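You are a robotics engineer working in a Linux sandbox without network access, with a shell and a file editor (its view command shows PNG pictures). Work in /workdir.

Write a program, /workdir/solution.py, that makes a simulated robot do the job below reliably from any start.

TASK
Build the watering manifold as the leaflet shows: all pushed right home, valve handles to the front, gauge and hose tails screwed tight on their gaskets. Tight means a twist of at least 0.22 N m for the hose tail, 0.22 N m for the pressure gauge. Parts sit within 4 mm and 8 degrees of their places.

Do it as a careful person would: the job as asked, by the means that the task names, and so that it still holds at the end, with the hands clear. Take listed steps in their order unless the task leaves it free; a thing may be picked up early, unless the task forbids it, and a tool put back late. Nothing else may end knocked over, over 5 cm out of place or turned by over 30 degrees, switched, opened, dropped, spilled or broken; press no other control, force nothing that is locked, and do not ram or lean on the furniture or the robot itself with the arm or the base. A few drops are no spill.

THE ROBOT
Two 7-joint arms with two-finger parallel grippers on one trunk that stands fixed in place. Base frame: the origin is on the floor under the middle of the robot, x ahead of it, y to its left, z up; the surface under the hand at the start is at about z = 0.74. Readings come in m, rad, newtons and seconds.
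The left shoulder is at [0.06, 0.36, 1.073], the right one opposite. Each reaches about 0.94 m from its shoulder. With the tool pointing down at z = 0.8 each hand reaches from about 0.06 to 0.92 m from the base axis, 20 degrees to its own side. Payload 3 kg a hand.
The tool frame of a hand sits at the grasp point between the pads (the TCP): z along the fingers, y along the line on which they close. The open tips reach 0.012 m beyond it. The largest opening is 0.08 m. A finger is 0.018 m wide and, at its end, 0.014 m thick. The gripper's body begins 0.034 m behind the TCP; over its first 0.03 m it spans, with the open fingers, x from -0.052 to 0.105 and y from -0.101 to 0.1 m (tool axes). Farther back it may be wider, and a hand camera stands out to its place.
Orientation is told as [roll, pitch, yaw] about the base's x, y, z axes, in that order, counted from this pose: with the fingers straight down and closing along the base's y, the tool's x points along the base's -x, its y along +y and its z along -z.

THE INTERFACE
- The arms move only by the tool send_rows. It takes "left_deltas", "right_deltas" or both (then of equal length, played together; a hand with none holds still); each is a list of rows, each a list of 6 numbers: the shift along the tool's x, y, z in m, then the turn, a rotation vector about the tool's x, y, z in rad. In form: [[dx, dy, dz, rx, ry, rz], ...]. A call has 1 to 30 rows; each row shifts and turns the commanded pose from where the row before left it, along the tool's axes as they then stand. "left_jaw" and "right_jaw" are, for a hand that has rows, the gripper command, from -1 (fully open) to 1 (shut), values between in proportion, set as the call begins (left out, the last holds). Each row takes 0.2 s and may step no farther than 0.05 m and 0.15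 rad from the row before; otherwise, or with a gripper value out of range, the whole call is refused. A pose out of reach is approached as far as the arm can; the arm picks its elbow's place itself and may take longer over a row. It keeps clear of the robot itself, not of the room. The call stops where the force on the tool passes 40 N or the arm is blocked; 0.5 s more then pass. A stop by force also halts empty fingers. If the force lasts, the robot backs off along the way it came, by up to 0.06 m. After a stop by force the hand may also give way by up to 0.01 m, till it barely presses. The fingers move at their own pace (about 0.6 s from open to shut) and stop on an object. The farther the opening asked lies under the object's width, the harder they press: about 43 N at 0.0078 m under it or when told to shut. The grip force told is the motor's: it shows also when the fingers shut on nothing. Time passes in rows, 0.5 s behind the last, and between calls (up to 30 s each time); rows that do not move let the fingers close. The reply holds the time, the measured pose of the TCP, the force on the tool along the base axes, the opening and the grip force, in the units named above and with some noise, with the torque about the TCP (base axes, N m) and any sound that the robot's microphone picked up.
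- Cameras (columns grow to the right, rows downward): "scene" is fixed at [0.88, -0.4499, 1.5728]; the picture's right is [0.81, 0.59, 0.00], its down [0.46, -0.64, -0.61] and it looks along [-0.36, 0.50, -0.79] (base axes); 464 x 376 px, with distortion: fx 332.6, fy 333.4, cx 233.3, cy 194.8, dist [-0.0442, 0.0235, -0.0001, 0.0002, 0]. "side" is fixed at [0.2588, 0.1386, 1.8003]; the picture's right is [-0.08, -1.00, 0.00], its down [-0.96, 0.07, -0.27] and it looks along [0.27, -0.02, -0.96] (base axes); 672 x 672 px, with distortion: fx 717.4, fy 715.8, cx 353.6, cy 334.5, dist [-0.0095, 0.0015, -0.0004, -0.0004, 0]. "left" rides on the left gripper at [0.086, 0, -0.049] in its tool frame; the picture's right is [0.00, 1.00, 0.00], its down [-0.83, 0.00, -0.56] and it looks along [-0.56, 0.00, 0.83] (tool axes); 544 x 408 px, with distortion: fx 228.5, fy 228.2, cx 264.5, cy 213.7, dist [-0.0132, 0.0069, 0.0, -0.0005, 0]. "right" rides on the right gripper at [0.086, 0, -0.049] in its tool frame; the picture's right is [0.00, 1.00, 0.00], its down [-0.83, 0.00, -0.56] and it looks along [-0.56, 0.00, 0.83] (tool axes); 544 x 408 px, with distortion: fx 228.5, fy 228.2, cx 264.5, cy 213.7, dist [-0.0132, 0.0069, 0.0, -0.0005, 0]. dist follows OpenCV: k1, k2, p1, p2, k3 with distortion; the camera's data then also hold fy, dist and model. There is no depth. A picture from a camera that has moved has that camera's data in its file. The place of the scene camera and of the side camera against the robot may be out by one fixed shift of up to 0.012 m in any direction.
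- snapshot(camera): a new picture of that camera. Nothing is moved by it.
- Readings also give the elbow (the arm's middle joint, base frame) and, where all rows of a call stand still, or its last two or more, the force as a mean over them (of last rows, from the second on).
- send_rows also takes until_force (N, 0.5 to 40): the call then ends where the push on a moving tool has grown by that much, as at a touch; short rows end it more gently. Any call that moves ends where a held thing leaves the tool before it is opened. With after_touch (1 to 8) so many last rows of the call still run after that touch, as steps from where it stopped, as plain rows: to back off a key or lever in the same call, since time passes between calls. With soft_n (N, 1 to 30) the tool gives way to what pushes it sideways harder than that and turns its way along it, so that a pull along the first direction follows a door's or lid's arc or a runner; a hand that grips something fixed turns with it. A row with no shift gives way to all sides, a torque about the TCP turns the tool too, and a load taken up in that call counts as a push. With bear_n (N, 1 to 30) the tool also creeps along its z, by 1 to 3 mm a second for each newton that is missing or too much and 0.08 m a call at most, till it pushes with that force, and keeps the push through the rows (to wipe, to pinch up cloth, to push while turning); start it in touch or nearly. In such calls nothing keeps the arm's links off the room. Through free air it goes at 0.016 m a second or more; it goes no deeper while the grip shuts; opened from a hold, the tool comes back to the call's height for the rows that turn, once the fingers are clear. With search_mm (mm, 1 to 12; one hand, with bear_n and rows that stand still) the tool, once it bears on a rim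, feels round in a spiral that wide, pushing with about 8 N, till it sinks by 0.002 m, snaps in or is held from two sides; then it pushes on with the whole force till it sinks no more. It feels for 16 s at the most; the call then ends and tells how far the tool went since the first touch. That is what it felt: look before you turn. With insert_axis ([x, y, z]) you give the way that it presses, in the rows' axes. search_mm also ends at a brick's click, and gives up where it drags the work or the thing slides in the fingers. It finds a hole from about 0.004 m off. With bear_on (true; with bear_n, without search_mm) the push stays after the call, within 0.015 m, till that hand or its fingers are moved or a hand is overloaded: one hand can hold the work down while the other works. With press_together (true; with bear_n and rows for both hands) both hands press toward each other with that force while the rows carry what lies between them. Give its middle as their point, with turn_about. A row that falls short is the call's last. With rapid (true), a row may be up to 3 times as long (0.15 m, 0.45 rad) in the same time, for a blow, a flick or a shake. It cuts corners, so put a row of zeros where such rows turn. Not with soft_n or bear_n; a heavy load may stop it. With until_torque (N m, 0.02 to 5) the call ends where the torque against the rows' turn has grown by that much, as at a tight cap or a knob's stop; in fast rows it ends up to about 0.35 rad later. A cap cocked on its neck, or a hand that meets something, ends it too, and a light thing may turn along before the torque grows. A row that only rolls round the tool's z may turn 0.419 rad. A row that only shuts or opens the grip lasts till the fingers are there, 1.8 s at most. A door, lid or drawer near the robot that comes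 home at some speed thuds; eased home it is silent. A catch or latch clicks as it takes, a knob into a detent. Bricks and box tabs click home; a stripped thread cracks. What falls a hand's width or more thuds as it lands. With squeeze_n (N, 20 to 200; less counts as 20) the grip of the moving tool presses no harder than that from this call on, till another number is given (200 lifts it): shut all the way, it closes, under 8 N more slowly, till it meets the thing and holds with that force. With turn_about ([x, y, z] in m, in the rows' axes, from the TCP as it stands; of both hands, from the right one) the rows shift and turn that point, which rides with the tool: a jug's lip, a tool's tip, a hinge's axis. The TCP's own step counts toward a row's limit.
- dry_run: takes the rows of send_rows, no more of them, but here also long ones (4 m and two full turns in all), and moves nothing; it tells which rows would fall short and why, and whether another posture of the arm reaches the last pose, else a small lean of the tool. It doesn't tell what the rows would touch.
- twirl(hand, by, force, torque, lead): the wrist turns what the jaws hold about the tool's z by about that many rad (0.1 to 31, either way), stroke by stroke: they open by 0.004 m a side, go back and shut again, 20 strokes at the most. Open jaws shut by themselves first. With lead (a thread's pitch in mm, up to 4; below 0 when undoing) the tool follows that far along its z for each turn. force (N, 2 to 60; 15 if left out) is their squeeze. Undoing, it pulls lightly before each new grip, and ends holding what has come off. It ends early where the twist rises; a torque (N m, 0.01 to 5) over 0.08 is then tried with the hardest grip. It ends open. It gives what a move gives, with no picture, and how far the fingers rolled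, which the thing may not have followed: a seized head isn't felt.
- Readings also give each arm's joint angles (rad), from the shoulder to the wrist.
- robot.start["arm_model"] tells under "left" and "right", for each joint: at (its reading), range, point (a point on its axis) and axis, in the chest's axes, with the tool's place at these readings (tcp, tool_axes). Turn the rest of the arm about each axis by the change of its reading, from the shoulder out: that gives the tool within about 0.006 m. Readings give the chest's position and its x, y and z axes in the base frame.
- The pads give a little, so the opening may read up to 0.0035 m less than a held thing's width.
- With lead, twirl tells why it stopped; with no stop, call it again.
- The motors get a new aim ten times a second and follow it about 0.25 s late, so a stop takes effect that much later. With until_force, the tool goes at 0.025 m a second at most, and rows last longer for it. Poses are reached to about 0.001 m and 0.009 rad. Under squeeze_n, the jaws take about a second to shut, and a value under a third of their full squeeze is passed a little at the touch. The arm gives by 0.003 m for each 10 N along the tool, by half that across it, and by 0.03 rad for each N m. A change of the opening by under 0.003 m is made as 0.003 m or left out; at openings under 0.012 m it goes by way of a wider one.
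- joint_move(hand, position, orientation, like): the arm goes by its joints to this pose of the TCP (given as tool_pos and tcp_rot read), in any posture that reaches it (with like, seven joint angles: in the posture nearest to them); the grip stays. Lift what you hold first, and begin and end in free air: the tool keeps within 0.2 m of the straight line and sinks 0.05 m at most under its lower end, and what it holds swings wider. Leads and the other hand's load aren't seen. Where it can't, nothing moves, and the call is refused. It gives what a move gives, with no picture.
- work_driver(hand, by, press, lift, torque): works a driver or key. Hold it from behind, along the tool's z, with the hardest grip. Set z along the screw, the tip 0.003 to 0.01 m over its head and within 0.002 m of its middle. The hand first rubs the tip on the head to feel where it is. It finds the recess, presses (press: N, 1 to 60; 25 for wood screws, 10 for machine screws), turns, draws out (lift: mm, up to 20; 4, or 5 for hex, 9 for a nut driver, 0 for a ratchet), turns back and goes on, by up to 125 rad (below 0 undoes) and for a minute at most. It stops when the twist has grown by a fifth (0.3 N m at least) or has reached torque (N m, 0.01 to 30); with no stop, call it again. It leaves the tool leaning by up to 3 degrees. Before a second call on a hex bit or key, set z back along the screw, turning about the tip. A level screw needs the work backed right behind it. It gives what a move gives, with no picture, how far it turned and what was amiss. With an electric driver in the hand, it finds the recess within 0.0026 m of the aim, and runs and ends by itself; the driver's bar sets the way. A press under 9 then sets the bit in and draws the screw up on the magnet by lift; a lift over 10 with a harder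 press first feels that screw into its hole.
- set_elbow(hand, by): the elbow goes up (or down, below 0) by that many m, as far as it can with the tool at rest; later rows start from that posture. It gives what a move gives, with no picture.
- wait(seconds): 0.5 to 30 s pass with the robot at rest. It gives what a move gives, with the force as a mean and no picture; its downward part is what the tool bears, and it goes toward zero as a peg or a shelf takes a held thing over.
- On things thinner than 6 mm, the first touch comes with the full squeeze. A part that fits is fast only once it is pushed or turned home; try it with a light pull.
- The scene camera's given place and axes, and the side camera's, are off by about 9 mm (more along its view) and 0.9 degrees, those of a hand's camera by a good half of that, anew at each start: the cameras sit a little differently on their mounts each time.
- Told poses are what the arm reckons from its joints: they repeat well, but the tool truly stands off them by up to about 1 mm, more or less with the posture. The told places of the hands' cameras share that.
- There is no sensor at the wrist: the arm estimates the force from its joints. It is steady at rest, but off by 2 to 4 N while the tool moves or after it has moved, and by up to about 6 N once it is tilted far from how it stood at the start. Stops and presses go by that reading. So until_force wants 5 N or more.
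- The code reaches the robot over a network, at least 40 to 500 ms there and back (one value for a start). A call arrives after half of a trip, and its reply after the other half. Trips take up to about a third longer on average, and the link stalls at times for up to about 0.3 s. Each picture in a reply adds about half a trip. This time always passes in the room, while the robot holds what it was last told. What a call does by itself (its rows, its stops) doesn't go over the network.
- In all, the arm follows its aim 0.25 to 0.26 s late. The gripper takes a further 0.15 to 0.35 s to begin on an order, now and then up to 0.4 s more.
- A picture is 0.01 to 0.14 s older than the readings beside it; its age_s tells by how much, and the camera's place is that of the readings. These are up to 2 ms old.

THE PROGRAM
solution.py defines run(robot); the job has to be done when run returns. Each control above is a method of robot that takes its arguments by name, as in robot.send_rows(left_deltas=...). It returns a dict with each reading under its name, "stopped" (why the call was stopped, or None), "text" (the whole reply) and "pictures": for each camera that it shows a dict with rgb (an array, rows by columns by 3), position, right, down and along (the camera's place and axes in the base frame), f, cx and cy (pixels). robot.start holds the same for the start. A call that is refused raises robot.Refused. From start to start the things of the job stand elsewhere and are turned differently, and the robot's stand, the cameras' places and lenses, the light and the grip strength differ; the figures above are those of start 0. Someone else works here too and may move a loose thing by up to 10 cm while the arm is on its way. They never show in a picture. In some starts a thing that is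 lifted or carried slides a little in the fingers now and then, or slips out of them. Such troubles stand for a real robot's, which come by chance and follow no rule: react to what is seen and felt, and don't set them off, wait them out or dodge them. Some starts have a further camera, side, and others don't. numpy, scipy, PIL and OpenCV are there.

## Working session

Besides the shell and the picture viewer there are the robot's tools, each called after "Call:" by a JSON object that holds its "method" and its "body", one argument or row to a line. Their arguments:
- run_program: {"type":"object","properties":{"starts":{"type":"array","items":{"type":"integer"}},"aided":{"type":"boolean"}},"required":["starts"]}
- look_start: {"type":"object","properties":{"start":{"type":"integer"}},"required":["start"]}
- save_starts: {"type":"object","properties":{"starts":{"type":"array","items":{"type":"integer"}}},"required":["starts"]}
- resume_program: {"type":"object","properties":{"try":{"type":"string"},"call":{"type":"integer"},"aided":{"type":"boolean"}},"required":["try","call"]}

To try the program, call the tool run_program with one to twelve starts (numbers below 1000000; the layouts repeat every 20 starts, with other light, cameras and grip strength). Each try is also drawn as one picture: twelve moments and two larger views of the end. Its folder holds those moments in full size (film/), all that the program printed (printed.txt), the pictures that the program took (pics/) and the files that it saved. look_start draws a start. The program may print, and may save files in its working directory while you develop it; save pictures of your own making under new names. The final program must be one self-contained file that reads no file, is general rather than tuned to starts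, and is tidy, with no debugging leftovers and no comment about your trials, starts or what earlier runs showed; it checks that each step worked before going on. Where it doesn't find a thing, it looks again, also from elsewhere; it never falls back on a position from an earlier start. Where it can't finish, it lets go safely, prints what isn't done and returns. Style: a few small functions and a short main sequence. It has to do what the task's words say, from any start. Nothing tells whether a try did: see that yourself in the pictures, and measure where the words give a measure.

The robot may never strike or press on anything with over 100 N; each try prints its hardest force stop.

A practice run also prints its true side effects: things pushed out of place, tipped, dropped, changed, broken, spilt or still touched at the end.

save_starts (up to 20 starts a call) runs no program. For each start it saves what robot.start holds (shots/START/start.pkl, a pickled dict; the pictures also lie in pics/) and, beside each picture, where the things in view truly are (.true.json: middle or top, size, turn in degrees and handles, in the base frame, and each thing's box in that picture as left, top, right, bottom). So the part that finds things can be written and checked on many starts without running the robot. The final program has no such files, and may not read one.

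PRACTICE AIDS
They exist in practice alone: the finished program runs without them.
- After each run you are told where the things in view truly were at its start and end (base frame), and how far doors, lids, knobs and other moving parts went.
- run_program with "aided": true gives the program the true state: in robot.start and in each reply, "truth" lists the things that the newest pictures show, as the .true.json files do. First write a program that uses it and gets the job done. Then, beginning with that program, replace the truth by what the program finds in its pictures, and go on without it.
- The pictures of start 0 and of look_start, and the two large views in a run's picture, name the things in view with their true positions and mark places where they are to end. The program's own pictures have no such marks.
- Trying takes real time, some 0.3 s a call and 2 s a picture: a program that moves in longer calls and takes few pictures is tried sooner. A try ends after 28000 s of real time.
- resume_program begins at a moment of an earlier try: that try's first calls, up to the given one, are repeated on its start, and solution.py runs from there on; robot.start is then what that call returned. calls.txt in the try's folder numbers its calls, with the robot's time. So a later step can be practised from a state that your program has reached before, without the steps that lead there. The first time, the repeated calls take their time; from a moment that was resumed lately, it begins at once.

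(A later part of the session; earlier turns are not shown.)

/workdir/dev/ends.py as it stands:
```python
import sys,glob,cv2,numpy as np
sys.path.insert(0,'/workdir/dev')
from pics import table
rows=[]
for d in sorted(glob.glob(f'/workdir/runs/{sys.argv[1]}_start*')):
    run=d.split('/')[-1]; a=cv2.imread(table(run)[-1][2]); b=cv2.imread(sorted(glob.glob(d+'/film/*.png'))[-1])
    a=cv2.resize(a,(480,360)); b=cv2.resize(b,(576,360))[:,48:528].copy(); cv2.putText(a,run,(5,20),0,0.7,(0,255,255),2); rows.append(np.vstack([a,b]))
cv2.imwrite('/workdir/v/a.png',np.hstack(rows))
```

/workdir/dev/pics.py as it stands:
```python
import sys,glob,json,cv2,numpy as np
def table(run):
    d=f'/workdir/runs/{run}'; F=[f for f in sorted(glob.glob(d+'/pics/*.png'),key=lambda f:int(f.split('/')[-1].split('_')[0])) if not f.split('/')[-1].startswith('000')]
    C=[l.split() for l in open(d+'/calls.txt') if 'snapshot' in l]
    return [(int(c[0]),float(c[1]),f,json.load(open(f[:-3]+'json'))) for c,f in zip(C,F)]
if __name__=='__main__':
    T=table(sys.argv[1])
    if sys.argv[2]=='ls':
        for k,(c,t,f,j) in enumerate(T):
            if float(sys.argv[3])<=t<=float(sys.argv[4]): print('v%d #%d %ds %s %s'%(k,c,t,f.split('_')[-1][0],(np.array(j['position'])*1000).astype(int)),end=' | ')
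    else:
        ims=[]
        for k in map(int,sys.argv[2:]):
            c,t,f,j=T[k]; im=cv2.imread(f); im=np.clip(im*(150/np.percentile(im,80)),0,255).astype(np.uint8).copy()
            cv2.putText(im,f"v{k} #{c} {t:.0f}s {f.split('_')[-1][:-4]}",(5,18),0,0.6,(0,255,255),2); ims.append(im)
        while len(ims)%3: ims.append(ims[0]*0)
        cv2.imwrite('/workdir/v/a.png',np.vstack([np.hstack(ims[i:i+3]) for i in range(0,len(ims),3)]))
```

Call:
{"method": "run_program", "body": {
  "starts": [70,71,72,73,74]
}}

```text
start 70: the program ran to its end; ended at 1782 s after 731 calls; force stops 0; side effects: none; picture: runs/111_start70/film.png
truly, at the start (base frame, m): white riser middle [0.51, 0.355, 0.775], turned -138.0 degrees; red outlet valve middle [0.638, 0.21, 0.778], turned -90.0 degrees; black gasket middle [0.448, 0.088, 0.761], turned -90.0 degrees; white riser middle [0.316, 0.051, 0.775], turned 47.0 degrees; blue outlet valve middle [0.532, 0.284, 0.778], turned -71.0 degrees; black gasket middle [0.448, 0.023, 0.761], turned -90.0 degrees; white riser middle [0.639, 0.033, 0.775], turned 38.0 degrees; yellow outlet valve middle [0.51, 0.205, 0.778], turned -95.0 degrees; black gasket middle [0.447, -0.042, 0.761], turned -90.0 degrees; white riser middle [0.322, -0.047, 0.775], turned -164.0 degrees; threaded adaptor middle [0.53, -0.323, 0.765], turned -98.0 degrees; black gasket middle [0.447, -0.107, 0.761], turned -90.0 degrees; grey stop end middle [0.672, -0.312, 0.754], turned 65.0 degrees; hose tail middle [0.435, -0.24, 0.761], turned -77.0 degrees; hose tail middle [0.347, -0.148, 0.761], turned -77.0 degrees; hose tail middle [0.468, -0.361, 0.761], turned -65.0 degrees
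truly, at the end (base frame, m): white riser middle [0.568, -0.193, 0.83], turned 165.0 degrees; red outlet valve middle [0.557, 0.092, 0.879], turned -91.0 degrees; black gasket middle [0.567, 0.093, 0.905], turned -106.0 degrees; white riser middle [0.568, -0.098, 0.83], turned 15.0 degrees; blue outlet valve middle [0.557, -0.003, 0.879], turned -91.0 degrees; black gasket middle [0.567, -0.193, 0.879], turned -96.0 degrees; white riser middle [0.568, 0.092, 0.83], turned 59.0 degrees; yellow outlet valve middle [0.557, -0.098, 0.879], turned -91.0 degrees; black gasket middle [0.567, -0.097, 0.905], turned -104.0 degrees; white riser middle [0.568, -0.003, 0.83], turned -136.0 degrees; threaded adaptor middle [0.567, -0.193, 0.866], turned -75.0 degrees; black gasket middle [0.567, -0.003, 0.905], turned -106.0 degrees; grey stop end middle [0.568, -0.258, 0.776], turned 0.0 degrees; hose tail middle [0.568, -0.003, 0.928], turned -77.0 degrees; hose tail middle [0.567, -0.098, 0.928], turned -81.0 degrees; hose tail middle [0.568, 0.092, 0.928], turned -19.0 degrees

start 71: the program ran to its end; ended at 1879 s after 715 calls; force stops 0; side effects: none; picture: runs/111_start71/film.png
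truly, at the start (base frame, m): white riser middle [0.644, 0.507, 0.775], turned 143.0 degrees; red outlet valve middle [0.713, 0.335, 0.778], turned -74.0 degrees; black gasket middle [0.5, 0.184, 0.761], turned -89.0 degrees; white riser middle [0.522, 0.523, 0.775], turned 165.0 degrees; blue outlet valve middle [0.509, 0.429, 0.778], turned -18.0 degrees; black gasket middle [0.502, 0.119, 0.761], turned -89.0 degrees; white riser middle [0.679, 0.137, 0.775], turned -122.0 degrees; yellow outlet valve middle [0.408, 0.281, 0.778], turned -87.0 degrees; black gasket middle [0.503, 0.054, 0.761], turned -89.0 degrees; white riser middle [0.45, -0.099, 0.775], turned 156.0 degrees; threaded adaptor middle [0.46, -0.199, 0.765], turned 44.0 degrees; black gasket middle [0.505, -0.011, 0.761], turned -89.0 degrees; grey stop end middle [0.66, -0.239, 0.754], turned 148.0 degrees; hose tail middle [0.426, 0.09, 0.754], turned 21.0 degrees; hose tail middle [0.537, -0.087, 0.754], turned -2.0 degrees; hose tail middle [0.374, -0.056, 0.761], turned -127.0 degrees
truly, at the end (base frame, m): white riser middle [0.618, 0.242, 0.83], turned 120.0 degrees; red outlet valve middle [0.607, 0.242, 0.879], turned -90.0 degrees; black gasket middle [0.619, -0.043, 0.879], turned -90.0 degrees; white riser middle [0.618, 0.052, 0.83], turned 120.0 degrees; blue outlet valve middle [0.607, 0.147, 0.879], turned -90.0 degrees; black gasket middle [0.618, 0.242, 0.905], turned -105.0 degrees; white riser middle [0.618, -0.043, 0.83], turned 179.0 degrees; yellow outlet valve middle [0.607, 0.052, 0.879], turned -90.0 degrees; black gasket middle [0.617, 0.052, 0.905], turned -104.0 degrees; white riser middle [0.618, 0.147, 0.83], turned 165.0 degrees; threaded adaptor middle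 [0.618, -0.043, 0.866], turned 73.0 degrees; black gasket middle [0.618, 0.147, 0.905], turned -75.0 degrees; grey stop end middle [0.618, -0.108, 0.776], turned 0.0 degrees; hose tail middle [0.618, 0.052, 0.928], turned 136.0 degrees; hose tail middle [0.618, 0.147, 0.928], turned 153.0 degrees; hose tail middle [0.618, 0.242, 0.928], turned -127.0 degrees

start 72: the program ran to its end; ended at 1901 s after 747 calls; force stops 0; side effects: none; picture: runs/111_start72/film.png
truly, at the start (base frame, m): white riser middle [0.494, 0.079, 0.775], turned 136.0 degrees; red outlet valve middle [0.813, 0.254, 0.778], turned -55.0 degrees; black gasket middle [0.557, 0.077, 0.761], turned -90.0 degrees; white riser middle [0.417, 0.18, 0.775], turned -84.0 degrees; blue outlet valve middle [0.708, 0.247, 0.778], turned -86.0 degrees; black gasket middle [0.558, 0.012, 0.761], turned -90.0 degrees; white riser middle [0.747, -0.104, 0.775], turned 93.0 degrees; yellow outlet valve middle [0.532, 0.213, 0.778], turned 28.0 degrees; black gasket middle [0.558, -0.053, 0.761], turned -90.0 degrees; white riser middle [0.781, 0.129, 0.775], turned -33.0 degrees; threaded adaptor middle [0.574, -0.241, 0.765], turned -3.0 degrees; black gasket middle [0.558, -0.118, 0.761], turned -90.0 degrees; grey stop end middle [0.64, -0.402, 0.754], turned 131.0 degrees; hose tail middle [0.446, -0.064, 0.761], turned -116.0 degrees; hose tail middle [0.44, -0.136, 0.761], turned -107.0 degrees; hose tail middle [0.494, -0.225, 0.754], turned -144.0 degrees
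truly, at the end (base frame, m): white riser middle [0.668, 0.142, 0.83], turned 150.0 degrees; red outlet valve middle [0.657, 0.143, 0.879], turned -90.0 degrees; black gasket middle [0.668, -0.141, 0.879], turned -91.0 degrees; white riser middle [0.668, -0.047, 0.83], turned -120.0 degrees; blue outlet valve middle [0.657, 0.047, 0.879], turned -91.0 degrees; black gasket middle [0.668, 0.143, 0.905], turned -100.0 degrees; white riser middle [0.668, 0.047, 0.83], turned 89.0 degrees; yellow outlet valve middle [0.657, -0.047, 0.879], turned -90.0 degrees; black gasket middle [0.668, -0.047, 0.905], turned -105.0 degrees; white riser middle [0.668, -0.143, 0.83], turned -45.0 degrees; threaded adaptor middle [0.668, -0.142, 0.866], turned 29.0 degrees; black gasket middle [0.668, 0.047, 0.905], turned -107.0 degrees; grey stop end middle [0.668, -0.208, 0.776], turned 180.0 degrees; hose tail middle [0.668, 0.143, 0.928], turned -116.0 degrees; hose tail middle [0.668, 0.047, 0.928], turned -77.0 degrees; hose tail middle [0.668, -0.047, 0.928], turned -84.0 degrees

start 73: the program ran to its end; ended at 1656 s after 724 calls; force stops 0; side effects: none; picture: runs/111_start73/film.png
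truly, at the start (base frame, m): white riser middle [0.323, 0.193, 0.775], turned -66.0 degrees; red outlet valve middle [0.617, 0.327, 0.778], turned 158.0 degrees; black gasket middle [0.438, 0.149, 0.761], turned -88.0 degrees; white riser middle [0.347, 0.106, 0.775], turned -89.0 degrees; blue outlet valve middle [0.574, 0.406, 0.778], turned 93.0 degrees; black gasket middle [0.441, 0.084, 0.761], turned -88.0 degrees; white riser middle [0.405, 0.334, 0.775], turned 27.0 degrees; yellow outlet valve middle [0.455, 0.253, 0.778], turned -94.0 degrees; black gasket middle [0.443, 0.019, 0.761], turned -88.0 degrees; white riser middle [0.376, -0.196, 0.775], turned 93.0 degrees; threaded adaptor middle [0.756, -0.163, 0.765], turned -160.0 degrees; black gasket middle [0.445, -0.046, 0.761], turned -88.0 degrees; grey stop end middle [0.504, -0.326, 0.754], turned -51.0 degrees; hose tail middle [0.37, 0.02, 0.754], turned 57.0 degrees; hose tail middle [0.369, -0.084, 0.761], turned -67.0 degrees; hose tail middle [0.484, -0.195, 0.761], turned -113.0 degrees
truly, at the end (base frame, m): white riser middle [0.568, -0.093, 0.83], turned -91.0 degrees; red outlet valve middle [0.557, 0.193, 0.879], turned -91.0 degrees; black gasket middle [0.568, 0.193, 0.905], turned -106.0 degrees; white riser middle [0.568, 0.097, 0.83], turned -105.0 degrees; blue outlet valve middle [0.557, 0.097, 0.879], turned -90.0 degrees; black gasket middle [0.567, 0.097, 0.905], turned -105.0 degrees; white riser middle [0.568, 0.002, 0.83], turned 0.0 degrees; yellow outlet valve middle [0.557, 0.002, 0.879], turned -91.0 degrees; black gasket middle [0.568, 0.002, 0.905], turned -76.0 degrees; white riser middle [0.568, 0.192, 0.83], turned 134.0 degrees; threaded adaptor middle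 [0.568, -0.092, 0.866], turned -121.0 degrees; black gasket middle [0.569, -0.093, 0.879], turned -101.0 degrees; grey stop end middle [0.568, -0.158, 0.776], turned 0.0 degrees; hose tail middle [0.568, 0.002, 0.928], turned 62.0 degrees; hose tail middle [0.568, 0.097, 0.928], turned -67.0 degrees; hose tail middle [0.568, 0.192, 0.928], turned -84.0 degrees

start 74: the program ran to its end; ended at 1869 s after 693 calls; force stops 0; side effects: none; picture: runs/111_start74/film.png
truly, at the start (base frame, m): white riser middle [0.587, 0.389, 0.775], turned -121.0 degrees; red outlet valve middle [0.675, 0.304, 0.778], turned -74.0 degrees; black gasket middle [0.457, 0.026, 0.761], turned -90.0 degrees; white riser middle [0.514, 0.199, 0.775], turned -157.0 degrees; blue outlet valve middle [0.525, 0.268, 0.778], turned 4.0 degrees; black gasket middle [0.457, -0.039, 0.761], turned -90.0 degrees; white riser middle [0.352, 0.078, 0.775], turned -127.0 degrees; yellow outlet valve middle [0.451, 0.129, 0.778], turned -76.0 degrees; black gasket middle [0.458, -0.104, 0.761], turned -90.0 degrees; white riser middle [0.305, -0.215, 0.775], turned -74.0 degrees; threaded adaptor middle [0.377, -0.256, 0.765], turned 79.0 degrees; black gasket middle [0.458, -0.169, 0.761], turned -90.0 degrees; grey stop end middle [0.598, -0.255, 0.754], turned 22.0 degrees; hose tail middle [0.357, -0.011, 0.761], turned -93.0 degrees; hose tail middle [0.351, -0.131, 0.761], turned -56.0 degrees; hose tail middle [0.378, -0.194, 0.761], turned -83.0 degrees
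truly, at the end (base frame, m): white riser middle [0.568, 0.047, 0.83], turned -165.0 degrees; red outlet valve middle [0.557, 0.142, 0.879], turned -91.0 degrees; black gasket middle [0.567, 0.048, 0.905], turned -106.0 degrees; white riser middle [0.568, -0.143, 0.83], turned -162.0 degrees; blue outlet valve middle [0.557, 0.048, 0.879], turned -91.0 degrees; black gasket middle [0.568, -0.142, 0.879], turned -97.0 degrees; white riser middle [0.568, 0.142, 0.83], turned -137.0 degrees; yellow outlet valve middle [0.557, -0.047, 0.879], turned -91.0 degrees; black gasket middle [0.567, -0.048, 0.905], turned -108.0 degrees; white riser middle [0.568, -0.048, 0.83], turned -61.0 degrees; threaded adaptor middle [0.568, -0.143, 0.866], turned 116.0 degrees; black gasket middle [0.568, 0.142, 0.905], turned -73.0 degrees; grey stop end middle [0.568, -0.208, 0.776], turned 180.0 degrees; hose tail middle [0.568, 0.142, 0.928], turned -121.0 degrees; hose tail middle [0.568, 0.047, 0.928], turned -56.0 degrees; hose tail middle [0.568, -0.048, 0.928], turned -84.0 degrees
```

```bash
cd /workdir; cmp solution.py /tmp/solution_111.py && echo real; ls -d runs/11[1-9]*
```

```text
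real
runs/111_start70
runs/111_start71
runs/111_start72
runs/111_start73
runs/111_start74
```

```bash
cd /workdir; python dev/ends.py 111; cat runs/111_start7?/printed.txt | wc -l; grep -n -i "truth\|pickle\|open(\|start [0-9]\|trial\|debug" solution.py; grep -n "print(" solution.py; awk 'length>120' solution.py | wc -l; wc -l solution.py; cat runs/096_start65/printed.txt
```

```text
0
1639:            print(f'{what}: {trouble}')
1667:        print('not done:', ', '.join(bench.missing()))
0
1670 solution.py
fitting the riser: the part has slipped out of the right hand
fitting the gauge: the part has slipped out of the left hand
```

View /workdir/v/a.png

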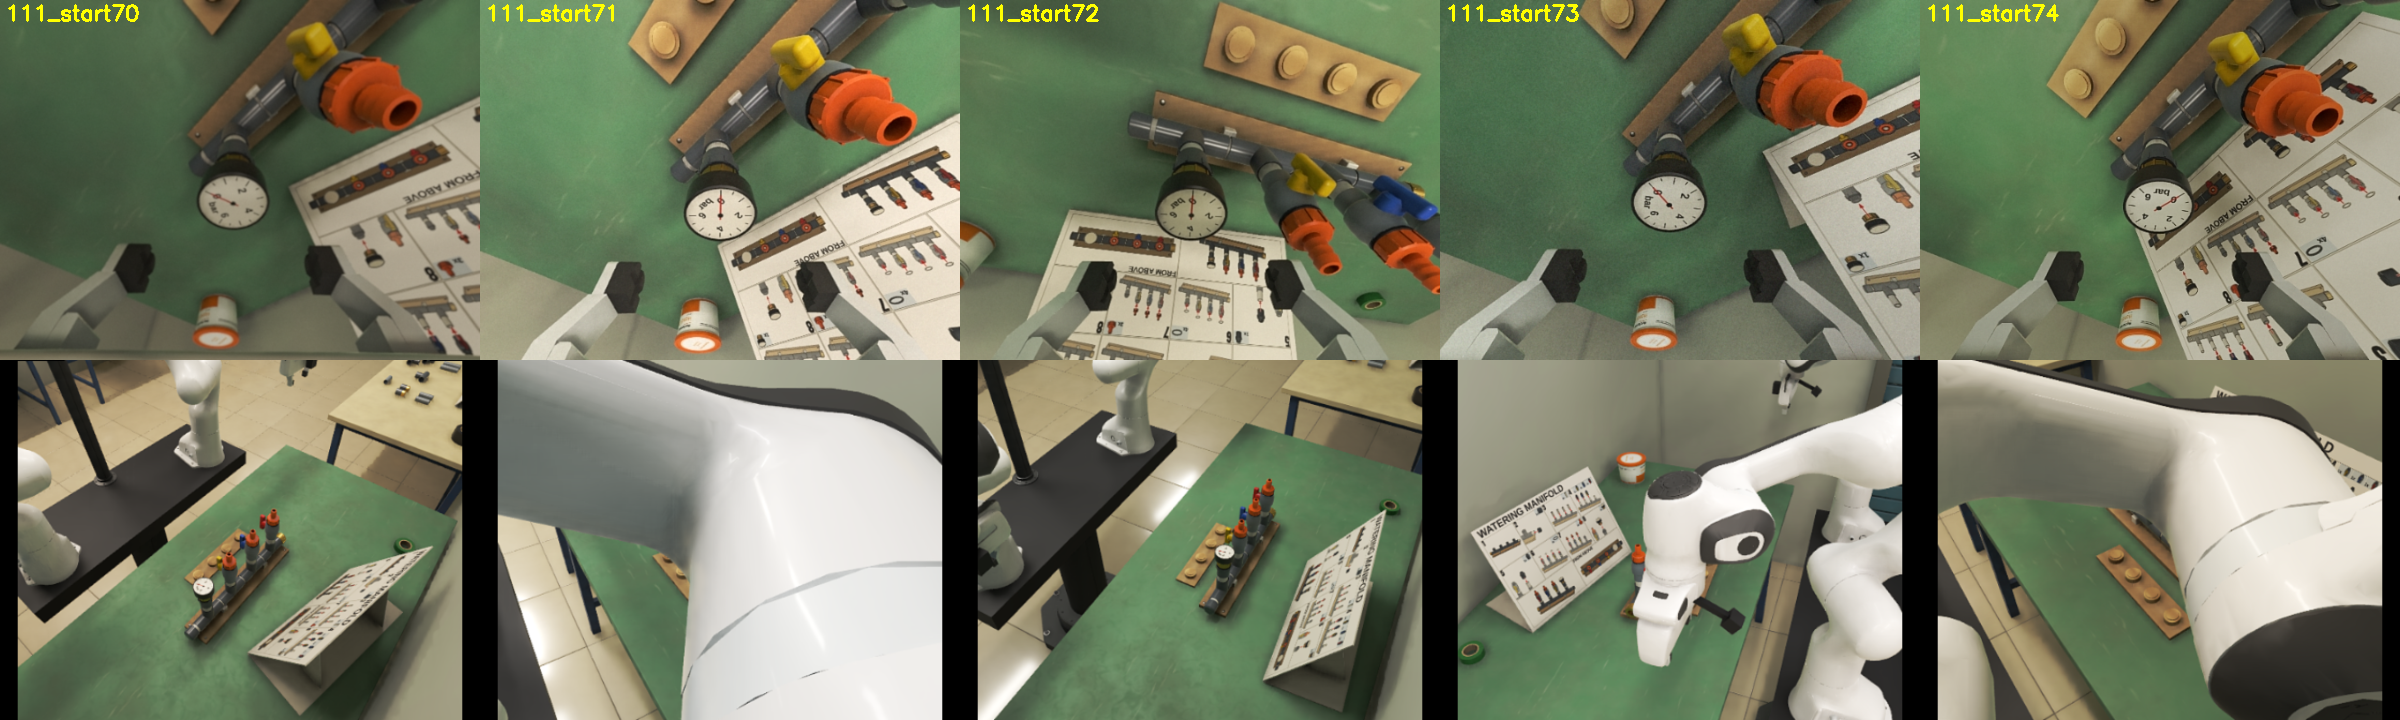

